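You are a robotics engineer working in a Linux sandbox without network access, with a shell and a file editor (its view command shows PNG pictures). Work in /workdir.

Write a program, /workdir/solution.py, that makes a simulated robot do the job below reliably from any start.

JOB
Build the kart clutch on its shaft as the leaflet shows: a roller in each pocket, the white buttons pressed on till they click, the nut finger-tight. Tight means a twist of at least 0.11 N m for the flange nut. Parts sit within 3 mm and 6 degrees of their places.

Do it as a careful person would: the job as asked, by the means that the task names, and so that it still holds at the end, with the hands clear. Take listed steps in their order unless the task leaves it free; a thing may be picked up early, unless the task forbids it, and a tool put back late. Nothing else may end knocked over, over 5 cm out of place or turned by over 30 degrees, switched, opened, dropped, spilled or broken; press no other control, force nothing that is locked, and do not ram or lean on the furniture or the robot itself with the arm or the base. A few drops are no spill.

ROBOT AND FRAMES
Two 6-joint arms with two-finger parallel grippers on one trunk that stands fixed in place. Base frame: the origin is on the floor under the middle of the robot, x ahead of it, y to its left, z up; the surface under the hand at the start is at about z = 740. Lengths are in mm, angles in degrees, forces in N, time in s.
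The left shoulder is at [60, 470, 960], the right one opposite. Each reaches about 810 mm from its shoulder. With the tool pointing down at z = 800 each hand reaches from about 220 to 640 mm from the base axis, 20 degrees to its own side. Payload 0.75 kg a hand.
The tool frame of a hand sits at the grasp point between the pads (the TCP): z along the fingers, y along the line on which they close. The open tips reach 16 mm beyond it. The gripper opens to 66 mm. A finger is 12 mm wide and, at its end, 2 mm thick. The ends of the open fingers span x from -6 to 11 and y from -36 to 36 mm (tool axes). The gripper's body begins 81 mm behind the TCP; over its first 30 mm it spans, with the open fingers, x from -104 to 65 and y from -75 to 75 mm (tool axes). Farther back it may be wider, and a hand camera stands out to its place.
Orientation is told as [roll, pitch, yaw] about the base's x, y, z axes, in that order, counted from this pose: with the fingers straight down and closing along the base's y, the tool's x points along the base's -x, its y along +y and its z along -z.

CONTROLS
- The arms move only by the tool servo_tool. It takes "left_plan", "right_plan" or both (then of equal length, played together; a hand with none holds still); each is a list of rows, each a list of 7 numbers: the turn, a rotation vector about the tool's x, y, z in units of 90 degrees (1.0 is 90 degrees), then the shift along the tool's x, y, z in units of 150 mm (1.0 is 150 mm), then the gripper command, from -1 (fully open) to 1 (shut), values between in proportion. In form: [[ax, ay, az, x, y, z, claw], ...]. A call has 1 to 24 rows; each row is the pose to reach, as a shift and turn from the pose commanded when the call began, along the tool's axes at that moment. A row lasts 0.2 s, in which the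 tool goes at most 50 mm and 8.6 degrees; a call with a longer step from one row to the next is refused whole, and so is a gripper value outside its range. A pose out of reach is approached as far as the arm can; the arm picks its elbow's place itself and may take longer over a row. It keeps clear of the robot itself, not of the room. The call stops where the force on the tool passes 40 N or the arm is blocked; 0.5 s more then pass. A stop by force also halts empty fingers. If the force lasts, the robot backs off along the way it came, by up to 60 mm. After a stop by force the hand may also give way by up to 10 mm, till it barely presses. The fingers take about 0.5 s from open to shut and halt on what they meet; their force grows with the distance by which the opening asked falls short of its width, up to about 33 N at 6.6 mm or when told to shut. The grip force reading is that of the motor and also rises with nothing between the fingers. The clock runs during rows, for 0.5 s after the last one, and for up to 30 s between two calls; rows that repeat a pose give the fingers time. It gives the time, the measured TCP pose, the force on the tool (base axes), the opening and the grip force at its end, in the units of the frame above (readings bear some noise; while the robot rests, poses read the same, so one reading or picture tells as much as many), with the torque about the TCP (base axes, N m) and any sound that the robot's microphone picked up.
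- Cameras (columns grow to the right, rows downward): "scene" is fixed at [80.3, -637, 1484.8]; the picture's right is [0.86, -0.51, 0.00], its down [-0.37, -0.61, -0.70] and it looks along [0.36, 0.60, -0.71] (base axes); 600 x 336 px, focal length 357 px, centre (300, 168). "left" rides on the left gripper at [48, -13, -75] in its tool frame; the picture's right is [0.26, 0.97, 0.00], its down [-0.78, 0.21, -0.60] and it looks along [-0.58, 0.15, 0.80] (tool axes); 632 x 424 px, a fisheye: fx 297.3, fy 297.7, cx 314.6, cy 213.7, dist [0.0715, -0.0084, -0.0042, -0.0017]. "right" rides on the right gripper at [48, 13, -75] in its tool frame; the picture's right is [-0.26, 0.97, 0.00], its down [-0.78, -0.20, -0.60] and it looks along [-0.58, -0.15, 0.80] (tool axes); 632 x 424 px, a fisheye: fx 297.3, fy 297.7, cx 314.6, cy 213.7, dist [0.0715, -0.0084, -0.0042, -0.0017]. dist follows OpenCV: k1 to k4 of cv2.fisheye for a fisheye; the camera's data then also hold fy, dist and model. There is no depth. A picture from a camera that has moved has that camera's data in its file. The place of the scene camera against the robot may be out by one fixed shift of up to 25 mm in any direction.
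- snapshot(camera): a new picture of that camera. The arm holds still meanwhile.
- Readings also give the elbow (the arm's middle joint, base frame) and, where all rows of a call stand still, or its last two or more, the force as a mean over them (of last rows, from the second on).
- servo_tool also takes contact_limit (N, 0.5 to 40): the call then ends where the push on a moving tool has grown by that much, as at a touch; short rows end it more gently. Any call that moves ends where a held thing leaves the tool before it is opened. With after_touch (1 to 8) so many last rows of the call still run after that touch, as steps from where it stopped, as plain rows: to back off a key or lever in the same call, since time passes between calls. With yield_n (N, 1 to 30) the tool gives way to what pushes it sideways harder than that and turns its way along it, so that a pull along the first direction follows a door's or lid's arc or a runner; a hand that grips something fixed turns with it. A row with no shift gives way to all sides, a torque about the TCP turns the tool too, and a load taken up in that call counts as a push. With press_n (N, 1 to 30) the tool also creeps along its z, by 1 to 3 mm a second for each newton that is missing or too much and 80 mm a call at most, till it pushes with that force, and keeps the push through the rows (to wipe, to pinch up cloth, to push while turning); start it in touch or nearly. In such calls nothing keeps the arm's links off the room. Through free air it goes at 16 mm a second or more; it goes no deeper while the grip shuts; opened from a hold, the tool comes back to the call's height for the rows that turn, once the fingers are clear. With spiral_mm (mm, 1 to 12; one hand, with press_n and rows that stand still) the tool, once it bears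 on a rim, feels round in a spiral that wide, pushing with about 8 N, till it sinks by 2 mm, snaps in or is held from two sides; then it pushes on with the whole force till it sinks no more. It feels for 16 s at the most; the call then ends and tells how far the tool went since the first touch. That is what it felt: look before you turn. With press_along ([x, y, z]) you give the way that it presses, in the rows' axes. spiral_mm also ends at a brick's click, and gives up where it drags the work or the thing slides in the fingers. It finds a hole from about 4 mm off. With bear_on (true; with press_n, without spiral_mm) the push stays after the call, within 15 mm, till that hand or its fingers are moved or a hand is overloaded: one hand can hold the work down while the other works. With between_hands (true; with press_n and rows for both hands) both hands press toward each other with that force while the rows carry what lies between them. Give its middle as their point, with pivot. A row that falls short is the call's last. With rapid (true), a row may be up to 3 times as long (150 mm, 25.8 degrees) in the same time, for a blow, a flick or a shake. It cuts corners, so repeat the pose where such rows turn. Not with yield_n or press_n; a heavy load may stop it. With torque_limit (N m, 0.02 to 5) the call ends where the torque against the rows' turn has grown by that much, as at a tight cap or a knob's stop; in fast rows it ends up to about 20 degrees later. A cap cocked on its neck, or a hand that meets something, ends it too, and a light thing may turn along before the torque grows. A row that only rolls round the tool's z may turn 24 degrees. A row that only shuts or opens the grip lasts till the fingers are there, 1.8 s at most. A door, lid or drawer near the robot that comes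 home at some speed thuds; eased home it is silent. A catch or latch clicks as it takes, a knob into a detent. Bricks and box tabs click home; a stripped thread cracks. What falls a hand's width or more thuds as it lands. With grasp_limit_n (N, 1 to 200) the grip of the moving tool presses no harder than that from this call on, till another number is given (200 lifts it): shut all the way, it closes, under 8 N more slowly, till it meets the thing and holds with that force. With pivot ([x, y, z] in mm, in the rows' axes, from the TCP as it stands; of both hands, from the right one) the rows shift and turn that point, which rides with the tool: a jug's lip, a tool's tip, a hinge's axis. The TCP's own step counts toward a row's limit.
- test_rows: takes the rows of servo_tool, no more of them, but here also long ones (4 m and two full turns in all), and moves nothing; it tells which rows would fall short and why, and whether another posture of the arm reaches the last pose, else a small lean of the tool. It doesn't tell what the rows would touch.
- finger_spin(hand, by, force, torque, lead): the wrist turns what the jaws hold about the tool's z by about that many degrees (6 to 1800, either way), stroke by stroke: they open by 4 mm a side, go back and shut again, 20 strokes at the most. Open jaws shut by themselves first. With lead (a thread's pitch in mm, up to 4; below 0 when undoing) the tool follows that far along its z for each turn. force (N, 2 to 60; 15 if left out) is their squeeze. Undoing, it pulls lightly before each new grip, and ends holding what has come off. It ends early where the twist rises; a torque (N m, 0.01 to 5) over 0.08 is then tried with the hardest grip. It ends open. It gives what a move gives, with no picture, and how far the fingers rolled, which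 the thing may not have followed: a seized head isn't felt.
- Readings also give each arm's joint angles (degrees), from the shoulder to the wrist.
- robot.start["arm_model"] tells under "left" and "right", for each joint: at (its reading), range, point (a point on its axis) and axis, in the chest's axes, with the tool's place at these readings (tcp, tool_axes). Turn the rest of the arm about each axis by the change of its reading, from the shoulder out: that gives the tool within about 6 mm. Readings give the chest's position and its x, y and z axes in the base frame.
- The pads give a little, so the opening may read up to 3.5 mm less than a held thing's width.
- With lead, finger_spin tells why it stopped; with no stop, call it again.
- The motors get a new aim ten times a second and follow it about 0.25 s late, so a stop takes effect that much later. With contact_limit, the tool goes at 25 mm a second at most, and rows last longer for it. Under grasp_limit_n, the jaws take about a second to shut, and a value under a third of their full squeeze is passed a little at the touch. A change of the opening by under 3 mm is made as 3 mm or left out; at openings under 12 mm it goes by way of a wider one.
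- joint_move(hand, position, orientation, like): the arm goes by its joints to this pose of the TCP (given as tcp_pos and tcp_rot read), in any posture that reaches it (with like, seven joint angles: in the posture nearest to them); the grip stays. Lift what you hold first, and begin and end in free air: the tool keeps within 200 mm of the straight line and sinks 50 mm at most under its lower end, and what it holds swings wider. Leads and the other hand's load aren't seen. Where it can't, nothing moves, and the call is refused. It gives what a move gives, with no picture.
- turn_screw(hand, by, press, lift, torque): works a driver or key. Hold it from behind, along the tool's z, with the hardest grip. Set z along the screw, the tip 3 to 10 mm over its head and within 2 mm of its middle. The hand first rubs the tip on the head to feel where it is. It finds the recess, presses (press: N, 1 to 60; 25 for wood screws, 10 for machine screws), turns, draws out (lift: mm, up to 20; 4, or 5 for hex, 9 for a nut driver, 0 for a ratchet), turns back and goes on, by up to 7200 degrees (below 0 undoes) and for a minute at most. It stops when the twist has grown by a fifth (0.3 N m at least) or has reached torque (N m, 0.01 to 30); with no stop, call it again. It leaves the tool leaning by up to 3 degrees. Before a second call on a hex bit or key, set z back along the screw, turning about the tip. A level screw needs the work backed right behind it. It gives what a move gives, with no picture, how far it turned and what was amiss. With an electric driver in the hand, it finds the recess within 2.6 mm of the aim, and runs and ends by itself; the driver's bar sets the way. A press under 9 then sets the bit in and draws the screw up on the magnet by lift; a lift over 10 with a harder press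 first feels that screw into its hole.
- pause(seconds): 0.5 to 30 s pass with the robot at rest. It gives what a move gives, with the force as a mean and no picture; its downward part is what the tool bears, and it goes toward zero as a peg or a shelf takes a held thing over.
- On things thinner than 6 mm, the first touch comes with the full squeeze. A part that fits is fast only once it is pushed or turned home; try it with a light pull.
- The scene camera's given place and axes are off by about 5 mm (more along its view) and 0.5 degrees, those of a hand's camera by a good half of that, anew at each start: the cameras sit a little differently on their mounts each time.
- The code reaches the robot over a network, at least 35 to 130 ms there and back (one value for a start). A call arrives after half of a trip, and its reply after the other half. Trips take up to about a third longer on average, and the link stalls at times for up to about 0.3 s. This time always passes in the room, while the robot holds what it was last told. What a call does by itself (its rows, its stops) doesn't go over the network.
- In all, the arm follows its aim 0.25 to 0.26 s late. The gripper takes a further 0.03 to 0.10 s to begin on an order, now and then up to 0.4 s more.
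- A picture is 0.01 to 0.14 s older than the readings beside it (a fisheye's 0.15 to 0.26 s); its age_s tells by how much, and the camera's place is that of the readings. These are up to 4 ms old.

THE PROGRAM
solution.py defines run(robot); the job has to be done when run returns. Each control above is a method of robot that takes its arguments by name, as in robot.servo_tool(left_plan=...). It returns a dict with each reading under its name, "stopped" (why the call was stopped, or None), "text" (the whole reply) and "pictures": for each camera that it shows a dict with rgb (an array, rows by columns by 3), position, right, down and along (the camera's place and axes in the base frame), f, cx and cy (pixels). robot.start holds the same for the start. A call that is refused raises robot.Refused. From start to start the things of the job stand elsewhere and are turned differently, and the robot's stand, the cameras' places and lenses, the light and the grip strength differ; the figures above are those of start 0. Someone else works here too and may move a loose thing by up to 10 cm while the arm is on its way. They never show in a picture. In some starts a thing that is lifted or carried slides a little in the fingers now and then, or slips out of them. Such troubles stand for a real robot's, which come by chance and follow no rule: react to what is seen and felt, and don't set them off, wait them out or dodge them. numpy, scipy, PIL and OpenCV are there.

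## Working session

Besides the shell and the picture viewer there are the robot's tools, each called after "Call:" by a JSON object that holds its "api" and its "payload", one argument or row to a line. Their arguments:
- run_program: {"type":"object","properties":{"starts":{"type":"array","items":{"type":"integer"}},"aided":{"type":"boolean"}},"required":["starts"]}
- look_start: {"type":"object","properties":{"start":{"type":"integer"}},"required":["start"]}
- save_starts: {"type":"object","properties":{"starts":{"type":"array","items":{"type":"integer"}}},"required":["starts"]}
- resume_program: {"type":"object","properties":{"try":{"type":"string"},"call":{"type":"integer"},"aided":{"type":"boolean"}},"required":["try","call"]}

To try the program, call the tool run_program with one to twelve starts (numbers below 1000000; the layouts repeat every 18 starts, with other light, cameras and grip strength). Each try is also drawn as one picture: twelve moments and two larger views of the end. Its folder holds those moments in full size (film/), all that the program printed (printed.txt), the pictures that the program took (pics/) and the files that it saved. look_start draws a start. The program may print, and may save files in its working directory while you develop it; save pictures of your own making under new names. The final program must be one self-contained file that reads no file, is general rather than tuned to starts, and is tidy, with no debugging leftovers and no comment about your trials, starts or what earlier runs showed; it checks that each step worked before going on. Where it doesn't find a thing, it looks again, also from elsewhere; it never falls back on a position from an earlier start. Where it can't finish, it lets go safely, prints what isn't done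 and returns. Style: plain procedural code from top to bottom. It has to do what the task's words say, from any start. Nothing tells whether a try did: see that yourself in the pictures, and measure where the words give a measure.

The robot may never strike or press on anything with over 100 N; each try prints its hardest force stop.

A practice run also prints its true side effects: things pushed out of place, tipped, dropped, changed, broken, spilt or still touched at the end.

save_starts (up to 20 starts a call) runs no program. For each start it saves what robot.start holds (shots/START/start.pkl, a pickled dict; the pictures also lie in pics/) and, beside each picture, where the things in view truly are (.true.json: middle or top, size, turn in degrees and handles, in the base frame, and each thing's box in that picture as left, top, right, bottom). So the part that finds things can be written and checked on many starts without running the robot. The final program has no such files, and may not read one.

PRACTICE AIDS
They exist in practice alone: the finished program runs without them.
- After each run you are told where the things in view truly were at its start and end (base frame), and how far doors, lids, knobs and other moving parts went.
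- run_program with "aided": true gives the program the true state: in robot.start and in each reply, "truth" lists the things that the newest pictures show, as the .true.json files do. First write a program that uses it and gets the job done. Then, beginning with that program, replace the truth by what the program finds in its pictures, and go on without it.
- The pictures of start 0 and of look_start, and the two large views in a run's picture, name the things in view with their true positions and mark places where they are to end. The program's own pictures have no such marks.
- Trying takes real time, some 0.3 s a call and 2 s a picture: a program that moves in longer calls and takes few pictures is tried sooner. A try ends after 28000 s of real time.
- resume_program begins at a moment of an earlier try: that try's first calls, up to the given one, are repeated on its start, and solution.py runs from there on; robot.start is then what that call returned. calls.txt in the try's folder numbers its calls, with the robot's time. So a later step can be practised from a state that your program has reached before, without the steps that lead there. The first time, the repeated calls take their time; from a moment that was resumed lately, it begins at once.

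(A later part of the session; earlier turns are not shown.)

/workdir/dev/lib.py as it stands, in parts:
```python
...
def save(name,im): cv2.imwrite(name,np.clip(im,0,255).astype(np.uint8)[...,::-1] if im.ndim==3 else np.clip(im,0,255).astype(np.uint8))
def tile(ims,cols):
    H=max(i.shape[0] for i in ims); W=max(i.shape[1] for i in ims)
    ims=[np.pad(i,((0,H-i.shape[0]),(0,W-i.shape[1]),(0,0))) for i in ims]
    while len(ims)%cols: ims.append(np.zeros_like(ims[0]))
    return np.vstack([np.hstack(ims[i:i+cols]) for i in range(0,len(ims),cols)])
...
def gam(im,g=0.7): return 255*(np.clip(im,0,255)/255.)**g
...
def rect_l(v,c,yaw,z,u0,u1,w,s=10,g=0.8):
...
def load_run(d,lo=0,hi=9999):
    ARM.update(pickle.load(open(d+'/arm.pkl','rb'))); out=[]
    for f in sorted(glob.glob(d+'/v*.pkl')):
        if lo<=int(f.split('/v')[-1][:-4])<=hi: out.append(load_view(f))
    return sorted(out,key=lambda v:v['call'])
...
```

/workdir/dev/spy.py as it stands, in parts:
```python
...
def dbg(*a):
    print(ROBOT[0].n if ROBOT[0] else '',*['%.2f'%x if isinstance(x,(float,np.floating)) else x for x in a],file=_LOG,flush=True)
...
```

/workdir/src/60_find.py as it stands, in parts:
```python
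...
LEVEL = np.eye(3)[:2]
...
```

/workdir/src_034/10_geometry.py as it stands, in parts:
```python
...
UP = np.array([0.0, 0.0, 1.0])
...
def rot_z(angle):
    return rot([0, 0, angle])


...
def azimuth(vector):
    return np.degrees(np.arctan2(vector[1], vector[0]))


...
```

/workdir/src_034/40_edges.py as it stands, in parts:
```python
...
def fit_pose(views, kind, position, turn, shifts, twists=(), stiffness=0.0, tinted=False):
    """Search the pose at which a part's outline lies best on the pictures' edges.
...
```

```bash
cd /workdir; python3 - <<'E'
import glob,re
for d in sorted(glob.glob('runs/0[23][0-9]_start*')):
    try: L=open(d+'/dbg.txt').read().split('\n')
    except: continue
    if not d[5:8] in ('024','026','029','030','031'): continue
    cur=None; out=[]
    for l in L:
        if ' == ' in l: cur=l; info=[]
        elif cur and (' down [' in l or 'gripped' in l): info.append(re.sub(r'\s+',' ',l.split(' ',1)[1]).split('] [')[0])
        elif cur and 'regrip' in l and l.split()[2]!='0': out.append('   slide: %s | %s'%(cur,re.sub(r'\s+',' ',l)))
        elif 'slipped' in l and 'SETBACK' in l: out.append('   SLIP %s: %s | %s'%(l.split()[0],cur,info))
    if out: print(d); print('\n'.join(o[:170] for o in out))
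E
```

```text
runs/024_start10
   slide: 60 == spacer right 0.47 True 150/28 0/28 | 75 regrip [ 0. 0.1 -0.2] -2.18 0.56 0.53
   slide: 125 == fixed sheave right 2.31 True 59/40 90/40 | 137 regrip [ 0. 0.1 -0.5] -1.84 0.50 0.45
   SLIP 181: 169 == idler right 0.46 True 0/10 0/10 | ['down [ 0.4 -0.1 -0.8', 'gripped [ 0.4 -1.5 -0.8] 33.20']
   slide: 195 == idler right 0.46 True 0/10 0/10 | 209 regrip [ 0.2 0.1 -0.8] -0.66 0.61 0.59
   slide: 227 == sliding sheave left 2.45 True 62/45 -60/45 | 244 regrip [-1.7 0.1 3.7] 0.43 0.44 0.38
   slide: 290 == roller right 0.40 True 147/0 46/0 | 306 regrip [-1.8 0.2 3.3] -5.66 0.62 0.57
   slide: 317 == roller right 0.40 True -36/0 -72/0 | 331 regrip [-0.8 -0.1 1.2] -4.76 0.57 0.55
   slide: 343 == roller right 0.40 True 148/0 -11/0 | 356 regrip [-1. -0.2 1.9] -0.40 0.42 0.40
   slide: 366 == roller right 0.47 True 144/0 167/-10 | 379 regrip [-1.7 -0.1 3.5] -1.69 0.51 0.47
   slide: 389 == roller right 0.48 True 145/0 -72/-10 | 402 regrip [-0.9 -0.1 1.1] -6.17 0.54 0.56
   slide: 411 == roller right 0.52 True -28/0 49/19 | 426 regrip [-0.7 -0.1 1.3] -9.00 0.60 0.52
   slide: 437 == button right 1.57 True -56/45 -100/-45 | 451 regrip [ 1.4 -0.3 -2. ] 1.17 0.52 0.51
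   slide: 470 == button right 1.57 True -21/45 -100/-45 | 483 regrip [ 1.7 -0.2 -2.8] 0.95 0.50 0.49
   slide: 518 == button right 1.57 True 120/45 -100/-45 | 533 regrip [ 2.3 -0.1 4.5] 16.00 0.53 0.49
   slide: 561 == button right 1.57 True -68/45 -180/-45 | 577 regrip [ 3. 0.2 -0.6] 4.65 0.52 0.37
   slide: 561 == button right 1.57 True -68/45 -180/-45 | 580 regrip [ 2.9 -0. 0.9] 16.00 0.53 0.57
   slide: 617 == button right 1.57 True 118/45 -180/-45 | 629 regrip [ 2.9 -0.1 4. ] 16.00 0.49 0.49
   slide: 648 == ramp plate right 0.46 True 74/-9 -96/-9 | 661 regrip [-0. -0.1 0.6] -0.08 0.61 0.60
   slide: 674 == washer right 0.07 True 30/10 -6/10 | 687 regrip [ 0.9 -0. 0.9] 1.85 0.59 0.51
   slide: 702 == nut right 0.49 True 0/0 -21/0 | 717 regrip [-0.3 0.1 -1.8] -5.57 0.49 0.40
runs/024_start12
   slide: 60 == spacer left 0.47 True -120/28 -105/28 | 72 regrip [-0.9 0.1 2.3] -0.28 0.61 0.57
   slide: 89 == fixed sheave left 0.47 True 75/10 -45/10 | 103 regrip [-0.1 -0.1 0.1] -1.23 0.58 0.52
   slide: 122 == idler left 0.46 True 90/-10 -180/-10 | 137 regrip [0.8 0.1 0.5] 3.53 0.56 0.53
   slide: 152 == sliding sheave left 0.46 True -96/10 -45/10 | 164 regrip [-0.5 0.1 1.9] 0.22 0.51 0.44
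   slide: 180 == roller right 0.85 True -32/0 59/30 | 197 regrip [-2.5 0. 3.5] -7.16 0.52 0.45
   slide: 208 == roller left 1.25 True -27/40 -62/0 | 224 regrip [-0.1 0.2 -1.2] 0.00 0.54 0.54
   slide: 237 == roller left 2.10 True -30/45 177/-4 | 251 regrip [ 0.2 -0.1 1.9] -3.05 0.63 0.59
   slide: 277 == roller left 0.52 True -89/0 -2/19 | 294 regrip [-0.9 -0.4 2. ] 3.74 0.71 0.68
   slide: 322 == roller left 0.52 True -89/0 -63/19 | 336 regrip [-1. -0.4 2.5] 2.14 0.50 0.47
   slide: 371 == roller left 0.66 True -60/0 -122/10 | 383 regrip [-2. 0.1 4.2] 5.77 0.60 0.49
   slide: 392 == button right 1.89 True 90/35 -90/-55 | 408 regrip [ 1.3 -0.1 -2.5] 2.14 0.57 0.55
runs/024_start14
   slide: 60 == spacer right 0.47 True 75/28 75/28 | 73 regrip [-0.6 0. 0.6] -1.95 0.69 0.66
   slide: 92 == fixed sheave left 2.56 True -75/45 -60/45 | 107 regrip [ 0.3 0. -0.2] -1.91 0.44 0.42
   slide: 124 == idler right 0.46 True 135/-10 165/-10 | 138 regrip [ 0.4 0.1 -1.4] 2.92 0.69 0.65
   slide: 159 == sliding sheave right 0.65 True 65/20 75/20 | 172 regrip [-0.1 -0.1 1.3] 0.29 0.61 0.55
   slide: 191 == roller right 0.40 True 1/0 179/0 | 206 regrip [-1.8 0.2 1.7] 0.75 0.76 0.74
   slide: 216 == roller right 0.40 True 0/0 60/0 | 230 regrip [-0.4 0.3 -1.8] 0.74 0.52 0.49
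   slide: 240 == roller right 0.45 True 0/0 -59/0 | 253 regrip [-2.2 0.1 3. ] 2.28 0.49 0.43
   slide: 262 == roller right 0.51 True 1/0 178/-10 | 276 regrip [-1.4 -0.2 2. ] 3.68 0.59 0.54
   slide: 286 == roller right 0.52 True 1/0 58/19 | 299 regrip [-1.5 0. 2.6] 2.37 0.70 0.67
   slide: 312 == roller right 0.55 True 5/0 -58/-10 | 325 regrip [-1.9 0. 2. ] -1.88 0.59 0.55
   slide: 365 == button right 1.75 True -84/35 -90/-55 | 380 regrip [ 0.6 0.2 -0.8] 0.82 0.59 0.58
   slide: 404 == button right 2.04 True 102/35 -180/-55 | 417 regrip [ 0.3 -0. -0.3] 0.72 0.59 0.59
   slide: 467 == button right 1.57 True 123/45 -100/-45 | 481 regrip [ 2.7 -0.5 0.6] 15.64 0.51 0.32
   slide: 467 == button right 1.57 True 123/45 -100/-45 | 484 regrip [-0.1 -0.1 0.3] 0.71 0.50 0.49
   slide: 548 == button right 1.57 True 120/45 -100/-45 | 564 regrip [ 0.7 0.4 -0.7] -0.41 0.60 0.59
   slide: 583 == ramp plate right 0.46 True 37/10 62/10 | 597 regrip [-0. 0.1 0.3] 0.41 0.58 0.57
   slide: 608 == washer right 0.06 True 0/10 17/10 | 620 regrip [ 0.1 -0. -0.2] -0.86 0.63 0.62
   slide: 632 == nut right 0.69 True -88/0 -27/0 | 644 regrip [ 0.1 0.1 -1.7] -4.13 0.51 0.46
runs/024_start15
   slide: 60 == spacer left 0.47 True -105/28 -59/28 | 73 regrip [-1. -0.1 2.4] -0.80 0.61 0.60
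   slide: 139 == fixed sheave left 0.88 True 15/28 -45/28 | 154 regrip [ 0.1 -0.1 0.4] -1.18 0.52 0.49
   slide: 174 == idler right 0.73 True 0/20 45/20 | 188 regrip [ 0.3 0.3 -1.1] -0.77 0.62 0.59
   slide: 204 == sliding sheave left 0.87 True -80/28 -45/28 | 221 regrip [-0.3 0. 1.3] -0.29 0.46 0.42
   slide: 236 == roller right 0.52 True -11/0 59/19 | 252 regrip [-1.9 -0.2 1.6] 4.16 0.58 0.49
   slide: 263 == roller right 0.54 True -13/0 179/-19 | 277 regrip [-1.5 -0.2 3.6] 4.73 0.57 0.45
   slide: 293 == roller left 0.55 True -87/10 -58/20 | 305 regrip [-1. 0.1 2.8] 0.47 0.65 0.61
   slide: 317 == roller right 0.69 True -12/0 61/30 | 332 regrip [-0.9 -0.1 1.2] -2.75 0.48 0.45
   slide: 344 == roller right 0.93 True -12/0 177/-40 | 357 regrip [-3.4 -0.1 4.5] -2.35 0.54 0.37
   slide: 344 == roller right 0.93 True -12/0 177/-40 | 360 regrip [-0.6 0.2 1.2] -0.71 0.57 0.55
   slide: 396 == roller left 0.95 True 60/-25 -62/35 | 410 regrip [ 5.4 -0.1 2.9] 7.49 0.45 0.31
   slide: 396 == roller left 0.95 True 60/-25 -62/35 | 413 regrip [ 4.2 0.1 -2. ] -4.92 0.28 0.16
   slide: 436 == roller left 0.95 True 66/-25 -62/34 | 448 regrip [-0.8 0.1 2. ] 0.64 0.46 0.43
   slide: 465 == button right 1.58 True 149/40 -170/-50 | 479 regrip [-4.2 -0.1 0.4] -2.63 0.43 0.28
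   slide: 465 == button right 1.58 True 149/40 -170/-50 | 482 regrip [ 0.5 -0.2 -1.6] -2.64 0.43 0.41
   slide: 525 == button left 1.57 True -120/45 -180/-45 | 541 regrip [-0.8 0.2 2.9] -8.97 0.52 0.53
   slide: 562 == button right 3.43 True 105/35 -100/-55 | 577 regrip [ 0.2 0.1 -0.8] -1.37 0.55 0.54
   slide: 597 == ramp plate right 0.75 True -51/20 47/20 | 612 regrip [1.4 0.1 2.9] -0.02 0.59 0.26
   slide: 597 == ramp plate right 0.75 True -51/20 47/20 | 615 regrip [0. 0. 0.1] 0.07 0.59 0.59
   slide: 628 == washer right 0.34 True 164/20 47/20 | 643 regrip [0.2 0.1 0.5] -0.66 0.56 0.56
runs/024_start16
   slide: 61 == spacer right 0.47 True 120/28 120/28 | 73 regrip [ 0.7 0.2 -1.3] 1.82 0.65 0.63
   slide: 107 == fixed sheave right 0.87 True 45/28 75/28 | 121 regrip [-0.5 -0.2 -0.1] -1.36 0.50 0.46
   slide: 138 == idler right 0.40 True 89/0 0/0 | 150 regrip [-0.3 -0.2 0.7] 0.20 0.58 0.56
   SLIP 177: 165 == sliding sheave left 1.94 False -19/10 -75/10 | ['down [ 0.4 -1.2 -0.8', 'gripped [ 0.3 -1.1 -0.7] 32.20']
   slide: 228 == sliding sheave right 0.40 True 0/0 0/0 | 244 regrip [-0.7 -0. 4.9] -0.69 0.54 0.35
   slide: 228 == sliding sheave right 0.40 True 0/0 0/0 | 247 regrip [ 0.1 -0. 0.2] 0.42 0.54 0.53
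   slide: 282 == roller right 0.40 True 36/0 0/0 | 293 regrip [-1.6 -0.1 1.8] 5.37 0.56 0.52
   slide: 302 == roller right 0.40 True 37/0 60/0 | 314 regrip [-1.2 -0.2 2.4] 4.84 0.67 0.61
   slide: 324 == roller right 0.40 True 36/0 -59/0 | 336 regrip [-1.6 -0.4 1.7] -3.81 0.52 0.45
   slide: 345 == roller right 0.40 True 36/0 179/0 | 359 regrip [-0.7 -0.1 -0.2] -3.74 0.68 0.66
   slide: 368 == roller right 0.41 True 39/0 60/0 | 381 regrip [-0.6 -0.4 -0.3] -5.24 0.50 0.49
   slide: 392 == roller right 0.42 True 33/0 -60/0 | 406 regrip [-1.2 -0.2 1.6] 3.31 0.50 0.46
   slide: 416 == button right 1.63 True -43/35 -100/-55 | 429 regrip [ 0.2 -0. -0. ] 0.78 0.55 0.54
   slide: 469 == button right 1.57 True 119/45 -180/-45 | 484 regrip [ 0. -0. -3.6] -7.14 0.59 0.53
   slide: 519 == button right 1.57 True 119/45 -100/-45 | 534 regrip [ 1.1 0.3 -1.4] 2.85 0.52 0.47
   slide: 553 == ramp plate right 0.46 True 17/-10 -3/-10 | 566 regrip [-0.3 -0.1 0.9] 0.04 0.57 0.54
   slide: 580 == washer right 0.28 True 30/20 26/20 | 591 regrip [-0.2 -0.3 0.6] -0.85 0.58 0.58
   slide: 601 == nut right 0.00 True 96/0 86/0 | 613 regrip [-1.2 -0. -0.6] -6.55 0.66 0.56
runs/024_start17
   slide: 60 == spacer left 0.47 True -90/28 -75/28 | 72 regrip [-0.6 -0. 1.1] -0.54 0.62 0.61
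   slide: 107 == fixed sheave left 0.68 True 15/20 -45/20 | 123 regrip [-0.6 -0. -0.1] -1.78 0.56 0.50
   slide: 137 == idler left 0.64 True -120/20 -45/20 | 152 regrip [ 0.4 -0. 1.5] -1.11 0.55 0.47
   slide: 169 == sliding sheave left 0.66 True 74/20 -45/20 | 183 regrip [-0.1 0.1 1. ] 0.04 0.49 0.46
   slide: 221 == roller right 0.43 True 22/0 80/10 | 235 regrip [-0.3 0.6 6.6] 0.92 0.52 0.41
   slide: 248 == roller right 0.43 True 23/0 25/10 | 260 regrip [-0.6 -0.1 0.9] -2.29 0.49 0.48
   slide: 270 == roller right 0.62 True 25/0 -95/-19 | 283 regrip [-0.8 -0.2 2.4] 5.26 0.59 0.54
   slide: 292 == roller right 0.59 True 22/0 -161/-19 | 306 regrip [-2.3 0.1 3.1] -3.87 0.57 0.53
   slide: 334 == roller left 0.43 True -89/0 -42/10 | 348 regrip [-0.7 -0.4 1.9] 5.67 0.50 0.45
   slide: 380 == roller left 0.67 True -90/0 -39/29 | 397 regrip [-0.7 0.3 1.9] -0.45 0.44 0.43
   slide: 410 == button left 1.57 True 30/45 170/-45 | 425 regrip [-0.5 -0. 0.3] 0.56 0.44 0.41
   slide: 443 == button right 2.14 True -38/35 -180/-55 | 460 regrip [ 0.1 0.1 -0.5] 0.17 0.55 0.53
   slide: 498 == button right 1.57 True -29/45 -180/-45 | 513 regrip [ 0.3 -0. -0.2] 0.64 0.56 0.56
   slide: 531 == ramp plate right 0.64 True 66/19 21/20 | 545 regrip [0. 0. 0.3] 0.08 0.61 0.59
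   slide: 575 == washer left 0.24 True 45/20 -53/20 | 590 regrip [ 0.3 0. -0.3] -0.16 0.56 0.56
   slide: 600 == nut right 2.17 True 150/10 66/10 | 615 regrip [ 0.6 -0. 6.8] -1.96 0.62 0.37
   slide: 600 == nut right 2.17 True 150/10 66/10 | 618 regrip [ 0.1 -0.1 1.5] 3.02 0.62 0.58
   SLIP 639: 600 == nut right 2.17 True 150/10 66/10 | ['down [ 0.2 -0.6 -0.1', 'gripped [ 0.3 -0.8 -0.2] 17.90']
runs/024_start19
   slide: 61 == spacer right 0.87 True -45/28 -45/28 | 73 regrip [-1.1 -0.2 1.8] -2.37 0.62 0.59
   slide: 177 == fixed sheave right 0.40 True 165/0 165/0 | 191 regrip [-0.4 -0.2 -1.1] -1.22 0.54 0.51
   slide: 209 == idler right 0.40 True 0/0 0/0 | 222 regrip [ 0.2 -0.1 -0.6] 0.06 0.59 0.58
   slide: 257 == sliding sheave right 0.42 True -60/0 -90/0 | 271 regrip [-0.2 -0.1 0.7] -0.16 0.61 0.59
   slide: 289 == roller right 0.40 True -5/0 148/0 | 302 regrip [-1. 0.2 0.7] 6.89 0.62 0.60
   slide: 311 == roller right 0.40 True -59/0 25/0 | 324 regrip [-1.2 -0.1 3.2] -0.54 0.52 0.48
   slide: 334 == roller right 0.40 True -6/0 -94/0 | 347 regrip [-1.8 -0.2 3.2] -0.27 0.52 0.47
   slide: 357 == roller right 0.40 True -7/0 -34/0 | 370 regrip [-1.6 0.1 2. ] 1.60 0.50 0.48
   slide: 379 == roller right 0.41 True -7/0 -94/0 | 391 regrip [-1.9 -0.7 1.5] 5.78 0.47 0.40
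   slide: 401 == roller right 0.43 True -5/0 22/10 | 415 regrip [-0.8 0. 1.6] -3.20 0.62 0.61
   slide: 429 == button right 1.58 True -12/40 -180/-50 | 442 regrip [ 1.5 -0.1 -2.7] -0.30 0.49 0.47
   slide: 460 == button right 1.58 True -62/40 -110/-50 | 473 regrip [ 1.6 0.1 -2.1] 1.32 0.55 0.53
   slide: 491 == button right 2.50 True -30/45 -110/-45 | 505 regrip [-0.9 -0.1 -2.4] 8.12 0.51 0.47
   slide: 524 == ramp plate right 0.46 True 84/-9 117/-10 | 536 regrip [ 0.1 -0.1 -0.2] 0.33 0.58 0.58
   slide: 549 == washer right 0.00 True 90/0 87/0 | 562 regrip [0.1 0.1 0.2] -1.48 0.69 0.68
   slide: 577 == nut right 1.74 True 158/-10 177/-10 | 591 regrip [-0.4 -0. -2.6] -7.63 0.67 0.54
runs/024_start4
   slide: 60 == spacer left 0.52 True -90/28 -60/28 | 72 regrip [-1. 0.1 1.9] -1.12 0.62 0.60
   slide: 90 == fixed sheave right 0.46 True 45/10 45/10 | 105 regrip [-0.3 -0. 0.5] -1.88 0.56 0.50
   slide: 123 == idler left 0.90 True -90/28 -60/28 | 136 regrip [-0.2 -0.2 -0.8] -1.41 0.56 0.55
   slide: 156 == sliding sheave left 0.95 True -94/28 -60/28 | 172 regrip [-1.4 0.1 3. ] -0.34 0.49 0.38
   slide: 196 == roller right 0.40 True 151/0 30/0 | 212 regrip [-1.7 0.1 3.5] -8.32 0.54 0.49
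   slide: 223 == roller right 0.40 True -25/0 -89/0 | 237 regrip [-2. 0.4 3.3] 2.97 0.50 0.48
   slide: 246 == roller right 0.42 True -28/0 -29/0 | 258 regrip [-1.9 -0.2 3. ] 2.15 0.53 0.47
   slide: 268 == roller right 0.45 True -27/0 -89/-10 | 281 regrip [-0.2 0. 0.7] -1.41 0.55 0.54
   slide: 330 == roller right 0.50 True 154/0 151/-10 | 342 regrip [-0.8 0.1 1.6] 3.60 0.55 0.51
runs/024_start6
   slide: 60 == spacer left 0.47 True -120/28 -105/28 | 75 regrip [-1. 0.1 1.7] -0.98 0.58 0.56
   slide: 97 == fixed sheave left 0.46 True 30/10 -45/10 | 110 regrip [-0.6 -0. 0.5] -1.37 0.53 0.45
   slide: 133 == idler left 0.46 True 90/-10 90/-10 | 149 regrip [ 0.4 0. -1.5] 1.96 0.60 0.55
   slide: 170 == sliding sheave left 0.46 True -78/10 -45/10 | 185 regrip [-0.7 0. 1.7] -0.64 0.47 0.40
   slide: 231 == roller right 0.52 True 29/0 59/19 | 243 regrip [-1.3 -0.1 2.9] -7.34 0.58 0.52
   slide: 253 == roller right 0.85 True 32/-10 58/30 | 267 regrip [-1.6 0.1 2.4] 4.26 0.55 0.49
   slide: 278 == roller right 1.08 True 34/0 -5/40 | 292 regrip [-0.7 0.2 2.4] 2.42 0.53 0.50
   slide: 303 == roller right 2.23 True 27/9 -62/-40 | 318 regrip [0.1 0.1 0. ] -0.58 0.65 0.64
   slide: 337 == roller right 2.79 True 32/-25 176/-44 | 352 regrip [-2.3 0. 2.8] -1.70 0.52 0.46
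   slide: 384 == roller left 0.41 True -178/0 -63/0 | 399 regrip [-0.4 0.2 2.1] 3.23 0.55 0.50
   slide: 415 == button right 2.07 True 158/35 -160/-55 | 431 regrip [-0.2 0.2 -0.2] -0.26 0.61 0.61
   slide: 461 == button right 1.98 True 63/40 -170/-50 | 476 regrip [ 1.3 0.1 -2.7] 0.59 0.53 0.51
   slide: 516 == button right 1.57 True 120/45 -180/-45 | 532 regrip [ 2.2 -0.4 -4.5] 0.68 0.52 0.48
   slide: 555 == ramp plate right 0.87 True 85/28 38/28 | 568 regrip [ 0.4 0.1 -0.8] 0.43 0.52 0.48
   slide: 580 == washer right 0.47 True -15/28 38/28 | 594 regrip [-0. 0. 0.1] -1.06 0.61 0.60
   slide: 640 == nut left 1.27 True -37/10 -21/10 | 655 regrip [ 0.3 -0.1 -1.4] -2.82 0.45 0.42
runs/024_start7
   slide: 60 == spacer right 0.49 True 45/28 105/28 | 73 regrip [ 0.2 0.3 -1.4] 1.64 0.64 0.63
   slide: 109 == fixed sheave left 1.02 True -105/28 -59/28 | 125 regrip [-1.6 -0.2 2.6] -1.39 0.51 0.36
   slide: 109 == fixed sheave left 1.02 True -105/28 -59/28 | 128 regrip [ 0. -0. 0.1] 0.11 0.52 0.52
   slide: 145 == idler right 0.46 True 0/-10 -90/-10 | 160 regrip [-0. -0. -0.8] -2.37 0.59 0.57
   slide: 176 == sliding sheave left 0.98 True -112/28 -60/28 | 192 regrip [-0.2 0. 0.9] -0.20 0.48 0.46
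   slide: 224 == roller right 0.40 True -13/0 -177/0 | 239 regrip [-0.9 -0.1 1.4] 8.64 0.74 0.69
   slide: 248 == roller right 0.40 True 167/0 61/0 | 262 regrip [ 0.4 0.1 -2.5] 1.50 0.60 0.58
   slide: 273 == roller right 0.45 True -14/0 -52/-10 | 288 regrip [-0.4 0.1 1.1] 0.81 0.64 0.64
   slide: 298 == roller right 0.52 True -12/0 12/19 | 311 regrip [-0.5 0. 1.1] 4.60 0.61 0.58
   slide: 322 == roller right 0.52 True -10/0 72/19 | 334 regrip [-1.7 -0.3 2.6] 4.99 0.70 0.65
   slide: 344 == roller right 0.54 True -10/0 -46/-9 | 359 regrip [-1.1 -0. 2.2] -2.50 0.55 0.52
   slide: 371 == button right 1.62 True 82/35 -80/-55 | 386 regrip [ 0.7 -0.1 -1.9] 0.06 0.59 0.58
runs/024_start8
   slide: 60 == spacer left 1.48 True 0/45 -75/45 | 74 regrip [-0.1 -0. -0. ] -1.10 0.66 0.64
   slide: 109 == fixed sheave left 1.42 True 15/40 -60/40 | 124 regrip [ 0.2 -0.1 0.3] -2.40 0.50 0.42
   SLIP 160: 146 == idler right 1.01 True 30/28 59/28 | ['down [ 0.5 -0.4 1.5', 'gripped [ 0.6 -0.5 1.7] 33.40']
   slide: 175 == idler right 0.94 True 30/28 59/28 | 188 regrip [-0.2 0. -0.2] -0.91 0.65 0.64
   slide: 209 == sliding sheave left 1.64 True -132/35 -45/35 | 223 regrip [ 3.8 -0. 6.5] 0.64 0.48 0.21
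   slide: 209 == sliding sheave left 1.64 True -132/35 -45/35 | 226 regrip [-0. 0. 0.1] -0.01 0.48 0.48
   slide: 243 == roller right 0.43 True -4/0 30/10 | 256 regrip [-2.1 -0.2 3. ] -1.99 0.57 0.50
   slide: 266 == roller right 0.43 True -6/0 -89/-9 | 279 regrip [-1.4 0.1 1.6] -0.32 0.59 0.57
   slide: 289 == roller right 0.63 True -59/0 31/19 | 302 regrip [-0.7 -0.2 1.9] 3.96 0.66 0.60
   slide: 312 == roller right 0.67 True -3/0 -87/-29 | 325 regrip [ 4.4 -0.1 -6.2] 0.77 0.49 0.46
   slide: 335 == roller right 1.29 True -2/0 -31/30 | 349 regrip [-1.2 0.1 2.2] 2.88 0.50 0.48
   slide: 360 == roller right 1.23 True -5/10 -25/40 | 373 regrip [-0.4 -0.3 -0.6] 0.82 0.45 0.46
   slide: 404 == button right 1.64 True -23/35 -180/-55 | 418 regrip [ 0.8 0. -1.6] 0.90 0.50 0.49
   slide: 474 == button left 1.57 True -120/45 90/-45 | 490 regrip [ 0.5 0. -1.5] 0.73 0.51 0.51
runs/024_start9
   slide: 61 == spacer right 0.47 True -15/28 75/28 | 74 regrip [-0.1 0. -0.2] 0.79 0.64 0.64
   slide: 127 == fixed sheave left 2.75 True -90/45 -60/45 | 142 regrip [ 0.9 -0.1 0.1] -1.89 0.49 0.46
   slide: 165 == idler right 0.78 True 30/20 30/20 | 179 regrip [-0.2 -0.2 0.6] -0.65 0.61 0.60
   slide: 196 == sliding sheave left 2.74 True -102/45 -60/45 | 210 regrip [-0.3 -0.1 1.7] -0.23 0.46 0.40
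   slide: 226 == roller right 0.40 True -13/0 -1/0 | 239 regrip [-1.1 -0.2 2. ] 1.99 0.51 0.45
   slide: 249 == roller right 0.40 True -13/0 58/0 | 261 regrip [-1.7 -0.3 3.1] -4.45 0.50 0.45
   slide: 272 == roller right 0.44 True -13/0 -60/0 | 284 regrip [-1. -0.1 1.8] 2.28 0.49 0.48
   slide: 293 == roller right 0.52 True -15/0 0/19 | 306 regrip [-0.9 -0.2 1.4] 1.98 0.51 0.49
   slide: 316 == roller right 0.52 True -12/0 66/19 | 328 regrip [-1.9 -0. 2.9] -0.80 0.69 0.65
   slide: 339 == roller right 0.51 True -10/0 -60/-10 | 352 regrip [-1.4 -0.1 0.4] -6.91 0.52 0.45
   slide: 365 == button right 1.57 True 116/45 -100/-45 | 379 regrip [ 1.7 -0.3 0.9] 16.00 0.59 0.42
   slide: 365 == button right 1.57 True 116/45 -100/-45 | 382 regrip [ 0. -0.2 -2. ] 0.73 0.49 0.47
   slide: 499 == button right 1.57 True 131/45 -90/-45 | 513 regrip [ 0.6 0.1 -1.3] 0.43 0.52 0.50
   slide: 554 == button right 1.57 True 119/45 -180/-45 | 569 regrip [-0. 0.1 -4.1] -8.24 0.52 0.43
runs/026_start18
   slide: 60 == spacer left 0.74 True 30/35 -75/35 | 75 regrip 1 [-0.7 0.6 0. ] [ 1.1 0.4 -4.8] -1.01 [45. 62. 62.]
runs/026_start20
   SLIP 192: 178 == idler left 1.91 True -90/40 -75/40 | ['down [-1. -0.7 0.5', 'gripped [-1.1 -0.5 0.5] 32.50']
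runs/026_start21
   slide: 204 == sliding sheave left 2.77 True -67/45 -60/45 | 219 regrip 1 [0.1 0. 0. ] [-0.2 0.5 2.6] 0.37 [35. 44. 44.]
runs/026_start23
   SLIP 199: 186 == sliding sheave right 0.40 True 0/0 0/0 | ['down [1.6 1.4 0.7', 'gripped [1.7 1.3 0.7] 33.20']
   SLIP 222: 213 == sliding sheave right 0.40 True 26/0 30/0 | ['down [-0.6 -0.9 -0.4', 'gripped [-0.4 -0.8 -0.3] 33.20']
   slide: 236 == sliding sheave right 0.40 True 57/0 60/0 | 249 regrip 1 [ 0.1 -0.4 0. ] [0.1 0.3 3.8] -0.32 [26. 38. 38.]
runs/026_start26
   SLIP 806: 639 == nut right 3.30 True 150/19 37/19 | ['down [0.3 0.1 0. ', 'gripped [ 1.4 0.5 -0.3] 18.00']
runs/026_start31
   SLIP 497: 486 == button left 3.63 False -7/10 90/10 | ['down [ 0.5 0. -0.5', 'gripped [ 1.1 -0.4 -0.1] 12.00']
runs/026_start48
   SLIP 747: 609 == nut left 3.28 True -82/20 -45/20 | ['down [-0.4 -0.8 0.3', 'gripped [-0.1 -1.3 0.4] 17.90']
runs/029_start38
   SLIP 219: 206 == sliding sheave left 1.44 fit 44/40 -45/40 | ['down [-0.5 -0.1 -0.1', 'gripped 33.30']
   slide: 607 == ramp plate right 0.77 fit 26/-25 137/-25 | 620 regrip 1 [-0.7 -0.1 -0. ] [-2. -0.2 3.7] 1.00 [31. 58. 59.]
runs/029_start46
   SLIP 102: 92 == washer right 2.04 shift 59/28 150/28 | ['down [-1.2 0.2 -0.1', 'gripped 30.00']
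   SLIP 214: 202 == idler right 0.46 fit 0/10 0/10 | ['down [-0.5 -2.4 -0.3', 'gripped 33.20']
   SLIP 585: 574 == ramp plate right 0.46 fit 89/-10 -92/-10 | ['down [2. 0.7 0. ', 'gripped 28.80']
runs/029_start50
   SLIP 285: 272 == roller right 0.52 fit 0/0 2/19 | ['down [0.9 0.2 0.5', 'gripped 11.90']
   slide: 489 == ramp plate right 0.46 fit 37/9 47/10 | 502 regrip 1 [-0.2 -0.2 0. ] [ 1.3 -0. 6.2] 0.16 [22. 58. 58.]
runs/029_start52
   slide: 61 == spacer right 0.47 fit 0/28 90/28 | 75 regrip 1 [0.5 0.2 0. ] [0.1 0.3 3.3] 4.03 [46. 65. 65.]
runs/030_start39
   SLIP 739: 715 == button right 1.57 fit 151/45 -110/-45 | ['down [ 1.2 0.3 -0.2', 'gripped 11.80']
runs/030_start62
   SLIP 87: 77 == spacer left 1.40 fit 15/40 -75/40 | ['down [0.8 0.1 0.1', 'gripped 30.00']
runs/030_start71
   slide: 208 == sliding sheave left 0.65 fit -104/19 -45/19 | 223 regrip 2 [-0.1 0.1 0. ] [-0.5 0.1 5.9] -1.70 [24. 34. 37.]
runs/031_start24
   SLIP 162: 151 == sliding sheave left 0.46 fit -122/10 -45/10 | ['down [0.1 0.1 0.6', 'gripped 33.20']
runs/031_start36
   slide: 188 == sliding sheave left 1.11 fit -116/28 -60/28 | 202 regrip 2 [ 0.3 -0.1 -0. ] [-0.1 -0.1 4.8] -2.87 [26. 42. 49.]
   slide: 527 == ramp plate right 0.46 fit -11/-10 -178/-10 | 541 regrip 1 [0.3 0.1 0. ] [ 0.3 -0.1 2.1] 1.25 [35. 44. 45.]
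runs/031_start45
   slide: 196 == sliding sheave left 2.76 fit -102/45 -60/45 | 211 regrip 1 [ 0.3 -0.1 -0. ] [-0.5 -0.3 2.8] 0.78 [32. 41. 41.]
runs/031_start56
   slide: 227 == sliding sheave left 1.44 fit 44/40 -45/40 | 243 regrip 1 [ 0.4 -0.1 -0. ] [0.1 0.3 2.4] 0.78 [31. 42. 43.]
runs/031_start57
   slide: 558 == ramp plate right 0.46 fit 66/10 14/10 | 573 regrip 1 [ 0.1 -0. 0. ] [-0.5 -0. 1.9] 0.11 [42. 55. 55.]
runs/031_start67
   SLIP 252: 241 == roller right 0.96 fit 167/-25 60/34 | ['down [-0.7 0.3 0.1', 'gripped 11.90']
   SLIP 695: 684 == ramp plate right 2.97 fit 131/45 70/45 | ['down [-0.3 0.3 0.7', 'gripped 28.70']
   slide: 834 == ramp plate left 0.64 fit -105/19 41/19 | 857 regrip 1 [-0.1 0.3 0. ] [-1.9 0.2 -3.9] 1.02 [24. 49. 49.]
```

```bash
cd /workdir; cat dev/lib.py | head -70; grep -n "== sliding" -A12 runs/031_start24/dbg.txt | cut -c1-150 | head -50
```

```text
import glob, pickle, sys, time
for f in sorted(glob.glob('/workdir/src/[1-8]*.py')): exec(compile(open(f).read(),f,'exec'))
def dbg(*a): print(*a)
np.set_printoptions(precision=2,suppress=True,linewidth=170)
def oldview(f):
    p=pickle.load(open(f,'rb')); h=p['h']
    if 'lens' not in ARM[h]: learn_lens(h,{'pictures':{h:p},h+'_tcp_rot':p['rot'],h+'_tcp_pos':p['tcp']})
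    v=dict(hand=h,q=p['q'],rgb=p['rgb'],width=p['width'],name=f.split('/')[-1][:-4])
    v['clear']=cv2.erode((blur(p['rgb'].max(2),2)>8).astype(np.uint8),disc(4))
    return locate(v)
def showcal():
    for h in HANDS: print(h,{k:np.round(ARM[h][k],2).tolist() for k in TERMS})
def save(name,im): cv2.imwrite(name,np.clip(im,0,255).astype(np.uint8)[...,::-1] if im.ndim==3 else np.clip(im,0,255).astype(np.uint8))
def tile(ims,cols):
    H=max(i.shape[0] for i in ims); W=max(i.shape[1] for i in ims)
    ims=[np.pad(i,((0,H-i.shape[0]),(0,W-i.shape[1]),(0,0))) for i in ims]
    while len(ims)%cols: ims.append(np.zeros_like(ims[0]))
    return np.vstack([np.hstack(ims[i:i+cols]) for i in range(0,len(ims),cols)])
def rays_of(view,uv):
    L=ARM[view['hand']]['lens']; xy=(np.asarray(uv,float).reshape(-1,2)-L['centre'])/L['focal']; rd=np.linalg.norm(xy,axis=1)
    th=np.linspace(0,1.4,2000); t=np.interp(rd,th*np.polyval(np.r_[L['dist'][::-1],1],th**2),th)
    return np.c_[xy*(np.sin(t)/np.maximum(rd,1e-9))[:,None],np.cos(t)]@view['axes'].T
def gam(im,g=0.7): return 255*(np.clip(im,0,255)/255.)**g
def rect_h(v,c,z,half,s=6):
    a=np.arange(-half*s,half*s+1)/s; X,Y=np.meshgrid(a,a,indexing='ij')
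    return sample(v['rgb'],project(v,np.dstack([c[0]+X,c[1]+Y,z+0*X])),cv2.INTER_CUBIC).astype(np.float32)
def rect_v(v,c,z0,z1,half,s=6,ticks=True):
    side=unit(np.cross(UP,at_height(c,0)-at_height(v['eye'],0)))
    Z,U=np.meshgrid(np.arange(z1*s,z0*s,-1)/s,np.arange(-half*s,half*s+1)/s,indexing='ij')
    im=np.ascontiguousarray(gam(sample(v['rgb'],project(v,at_height(c,0)+U[...,None]*side+Z[...,None]*UP),cv2.INTER_CUBIC)).astype(np.uint8))
    for z in range(int(z0),int(z1)):
        if z%5==0: cv2.line(im,(0,int((z1-z)*s)),(8,int((z1-z)*s)),(0,0,255),1); cv2.putText(im,str(z-740),(9,int((z1-z)*s)+4),0,0.35,(0,0,255),1)
    for u in range(-half,half+1):
        cv2.line(im,((u+half)*s,0),((u+half)*s,9 if u%5==0 else 4),(0,0,255),1)
    return im
def circ(c,r,z,n=90):
    a=np.linspace(0,2*np.pi,n,endpoint=False); return np.c_[c[0]+r*np.cos(a),c[1]+r*np.sin(a),np.full(n,z)]
def draw(v,curves,box,s=4,g=0.7):
    x0,y0,x1,y1=box; im=np.ascontiguousarray(cv2.resize(gam(v['rgb'][y0:y1,x0:x1],g).astype(np.uint8),None,fx=s,fy=s,interpolation=cv2.INTER_CUBIC))
    for P in curves:
        for p in (project(v,P)-[x0,y0]+0.5)*s-0.5: cv2.circle(im,(int(round(p[0])),int(round(p[1]))),1,(255,0,0),-1)
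    return im
def around(v,P,half):
    u=project(v,np.array(P,float)).round().astype(int); x0=int(np.clip(u[0]-half,0,632-2*half)); y0=int(np.clip(u[1]-half,0,424-2*half)); return (x0,y0,x0+2*half,y0+2*half)
def old4(n,h):
    p=pickle.load(open('/workdir/runs/004_start0/'+n+'.pkl','rb')); R=Rotation.from_euler('xyz',p['rot'],degrees=True).as_matrix()@TOOL_DOWN
    v=dict(hand=h,q=inverse(h,np.array(p['tcp']),R),rgb=p['rgb'],width=p['width'],name=n); v['clear']=np.ones((424,632),np.uint8); return locate(v)
def rect_l(v,c,yaw,z,u0,u1,w,s=10,g=0.8):
    U,W=np.meshgrid(np.arange(u0*s,u1*s+1)/s,np.arange(-w*s,w*s+1)/s)
    P=at_height(c,z)+U[...,None]*heading(yaw)+W[...,None]*heading(yaw-90)
    im=np.ascontiguousarray(gam(sample(v['rgb'],project(v,P),cv2.INTER_CUBIC),g).astype(np.uint8))
    for u in range(int(u0),int(u1)+1):
        x=int((u-u0)*s); cv2.line(im,(x,0),(x,8 if u%5==0 else 4),(0,0,255),1)
        if u%10==0: cv2.putText(im,str(u),(x-6,20),0,0.35,(0,0,255),1)
    for u in range(-w,w+1): cv2.line(im,(0,int((u+w)*s)),(8 if u%5==0 else 4,int((u+w)*s)),(0,0,255),1)
    return im
def load_run(d,lo=0,hi=9999):
    ARM.update(pickle.load(open(d+'/arm.pkl','rb'))); out=[]
    for f in sorted(glob.glob(d+'/v*.pkl')):
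        if lo<=int(f.split('/v')[-1][:-4])<=hi: out.append(load_view(f))
    return sorted(out,key=lambda v:v['call'])
def load_view(f):
    v=pickle.load(open(f,'rb')); LOAD[v['hand']]=v.get('load',0); locate(v); LOAD[v['hand']]=0; v['clear']=clear_of_fingers(v); return v
SURV=['runs/011_start0','runs/011_start1']+['runs/013_start%d'%s for s in (2,3,22,5,6,7,8,9,10,11,12,13)]
def truths(V):
    T={}
    for v in V:
        for t in v['truth'] or []: T[t['name'],tuple(t['centre'])]=t
    return list(T.values())
def overlay(v,kind,p,R,half=70,s=4):
91:151 == sliding sheave left 0.46 fit -122/10 -45/10
92-155   fits [50. 48.]
93-155 sight sliding sheave [1.  0.5 0. ] 0.39 0.00 0.50 1.00
94-156 bring 0 [0.1 0.2 0.7]
95-157 down [0.1 0.1 0.6] [ 0.5 -0.4  1.6]
96-158 gripped 33.20
97-160 in hand [-0.5  0.1  0. ] 0.42
98-162   !! servo_tool stopped in row 4 (left hand): the held thing left the tool; the commanded pose is now the measured one stopped in row 4 (left h
99-162 SETBACK the sliding sheave slipped out of the fingers
100-176    spot sliding sheave [511.6 190.  740. ] 0.00 0.95 0.47
101:176 == sliding sheave left 0.47 fit -116/10 -75/10
102-179   fits [51. 48.]
103-179 sight sliding sheave [1.9 0.9 0. ] 0.42 0.00 0.51 1.00
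104-181 bring 1 [0.6 0.3 0.4]
105-183 down [-1.1  0.5  0.3] [ 0.2 -0.1  1.1]
106-184 gripped 32.20
107-186 in hand [-0.   0.1  0. ] 0.48
108-189 regrip 0 [ 0.  0. -0.] [ 0.  0. -0.] -0.14 [43. 46. 46.]
109-190 bring 1 [0.1 0.5 0.1]
110-191 sink 65.94 7.94 [  0.9  -0.6 -55.1] [-1.7  1.6 -1.6]
111-192 sink 55.15 11.15 [  0.7  -0.4 -44.9] [-1.   1.1 -1.1]
112-193 sink 44.86 5.50 [  2.3  -2.2 -35.6] [-4.4  4.5 -2.3]
113-194 sink 35.59 5.59 [  0.4  -1.2 -29.7] [-1.4  1.3 -1.4]
```

```bash
cd /workdir; sed -n 70,140p dev/lib.py; cat > /tmp/s1.py <<'E'
exec(open('/workdir/dev/lib.py').read())
V=load_run('runs/031_start24',154,190)
ims=[]
for v in V:
    if v['call'] in (155,160,189):
        t=[t for t in v['truth'] if 'sliding' in t['name']]; print(v['call'],t and t[0])
        ims.append(cv2.resize(gam(v['rgb'][60:400,100:560]).astype(np.uint8),None,fx=1.5,fy=1.5,interpolation=cv2.INTER_CUBIC))
save('/tmp/a.png',tile(ims,2))
E
python3 /tmp/s1.py
```

```text
def overlay(v,kind,p,R,half=70,s=4):
    o=outline_of(kind,(v['eye']-p)@R); P=o[:,0]@R.T+p; return draw(v,[P],around(v,P.mean(0),half),s)
def lying(yaw): return rot_z(yaw)@rot_y(90)
def load_tidy(d):
    """views of a run of the tidy program, from its pics; calibrates from the first 16 of them. Keyed by picture number."""
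    import json,os
    A=pickle.load(open('/workdir/runs/031_start36/arm.pkl','rb')); V={}
    for f in sorted(glob.glob(d+'/pics/*.png')):
        n,h=f.split('/')[-1][:-4].split('_')
        if h=='scene' or int(n)==0: continue
        p=json.load(open(f[:-4]+'.json')); place,axes=A[h]['lens']['mount']
        ARM[h]['lens']={'focal':np.array([p['f'],p['fy']]),'centre':np.array([p['cx'],p['cy']]),'dist':np.array(p['dist']),'mount':(place,axes)}
        tool=Rotation.from_matrix(np.array([p['right'],p['down'],p['along']]).T@axes.T).as_matrix()
        V[int(n)]=dict(hand=h,q=inverse(h,np.array(p['position'])-tool@place,tool),width=66 if len(V)<16 else 50,rgb=np.ascontiguousarray(cv2.imread(f)[...,::-1]),call=int(n))
    for v in V.values(): locate(v); v['clear']=clear_of_fingers(v)
    S=list(V.values())[:16]
    if os.path.exists(d+'/cal.pkl'):
        c=pickle.load(open(d+'/cal.pkl','rb')); ARM.update(c[0]); WORK.update(c[1]); THINGS[:]=c[2]
    else:
        calibrate(S); [locate(v) for v in S]; find_bench(S); map_ground(); find_parts(S); pickle.dump((ARM,WORK,THINGS),open(d+'/cal.pkl','wb'))
    for v in V.values(): locate(v); v['clear']=clear_of_fingers(v)
    return V
155 {'name': 'sliding sheave', 'centre': [533.0, 405.0, 756.0], 'size': [104.0, 104.0, 32.0], 'yaw': -153.0, 'tilt': 0, 'foot_top_z': [740.0, 772.0]}
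160 {'name': 'sliding sheave', 'centre': [533.0, 405.0, 756.0], 'size': [104.0, 104.0, 32.0], 'yaw': -153.0, 'tilt': 0, 'foot_top_z': [740.0, 772.0]}
189 {'name': 'sliding sheave', 'centre': [445.0, 40.0, 889.0], 'size': [104.0, 104.0, 32.0], 'yaw': 0.0, 'tilt': 0, 'foot_top_z': [873.0, 905.0]}
```

View /tmp/a.png

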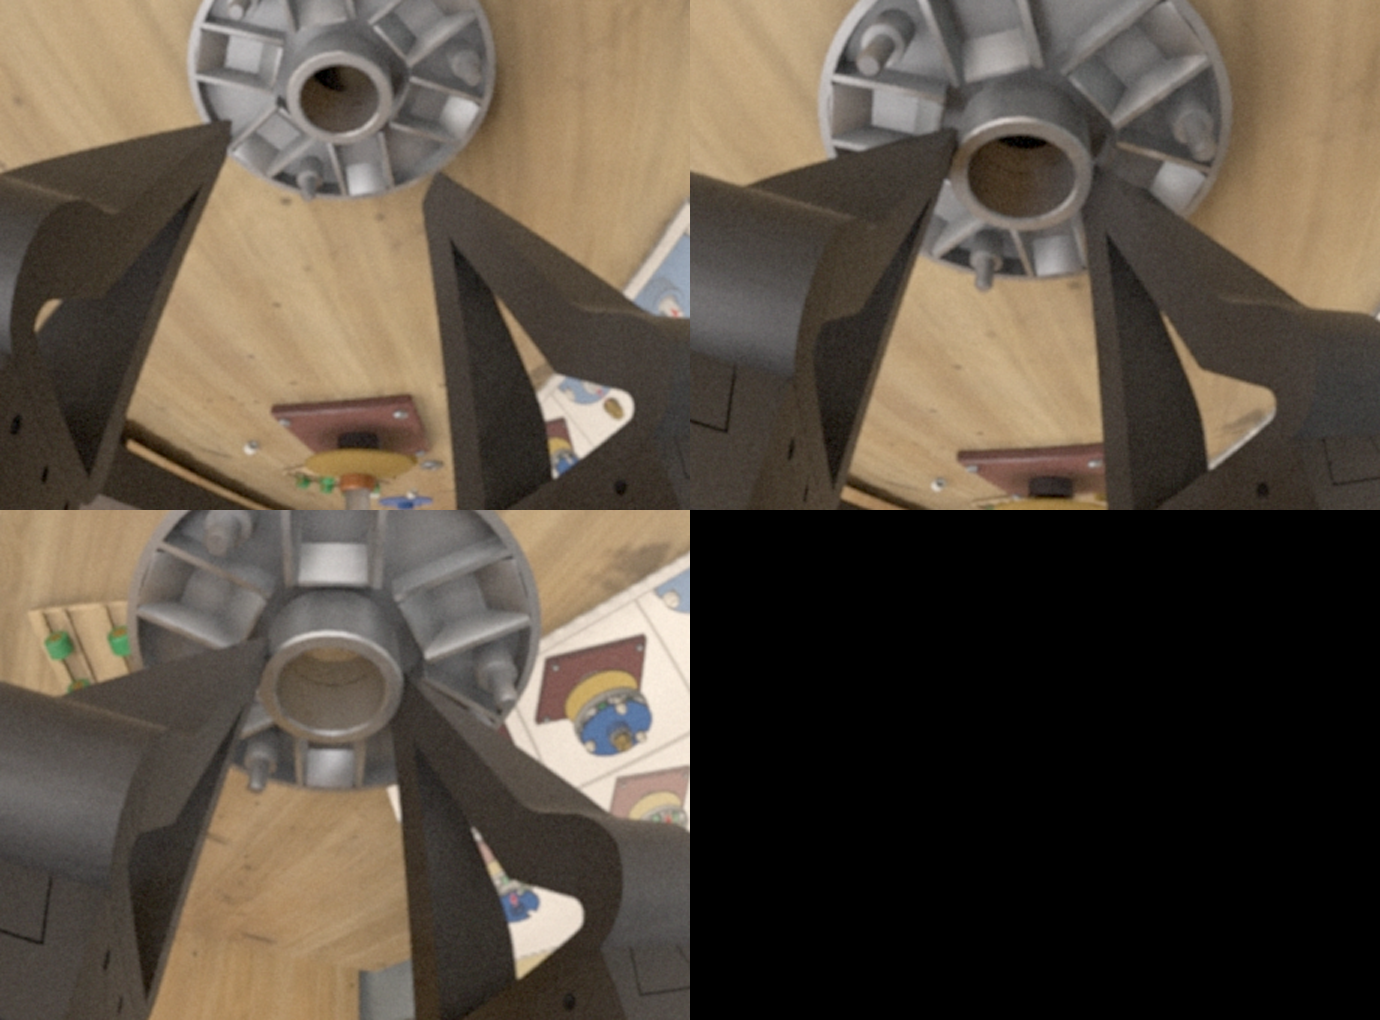

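```bash
cd /workdir; cat > /tmp/s2.py <<'E'
exec(open('/workdir/dev/lib.py').read())
V={v['call']:v for v in load_run('runs/031_start24',154,190)}
ims=[]
for call,p in ((160,[533,405,740.]),(189,[445,40,873.])):
    v=V[call]; R=rot_z(-153 if call==160 else 0)
    p,R,s=fit_pose([v],'sliding sheave',np.array(p),R,[*5*LEVEL,3*UP],[8*UP,3*LEVEL[0],3*LEVEL[1]]); print(p,s,(v['eye']-p)@R)
    for a in range(0,360,60):
        yaw=azimuth(R[:,0])+a
        im=rect_l(v,p,yaw,p[2]+22,10,54,15,s=8); e=(v['eye']-p)@rot_z(yaw)
        cv2.putText(im,'%d %d %d'%tuple(e),(150,235),0,0.5,(255,255,0),1); ims.append(im)
save('/tmp/a.png',tile(ims,4))
E
python3 /tmp/s2.py
```

```text
[528.   409.41 737.54] 0.5460738244467052 [-48.32 -44.05 111.58]
[442.23  44.05 873.15] 0.46390446806108826 [-31.97  57.96 110.32]
```

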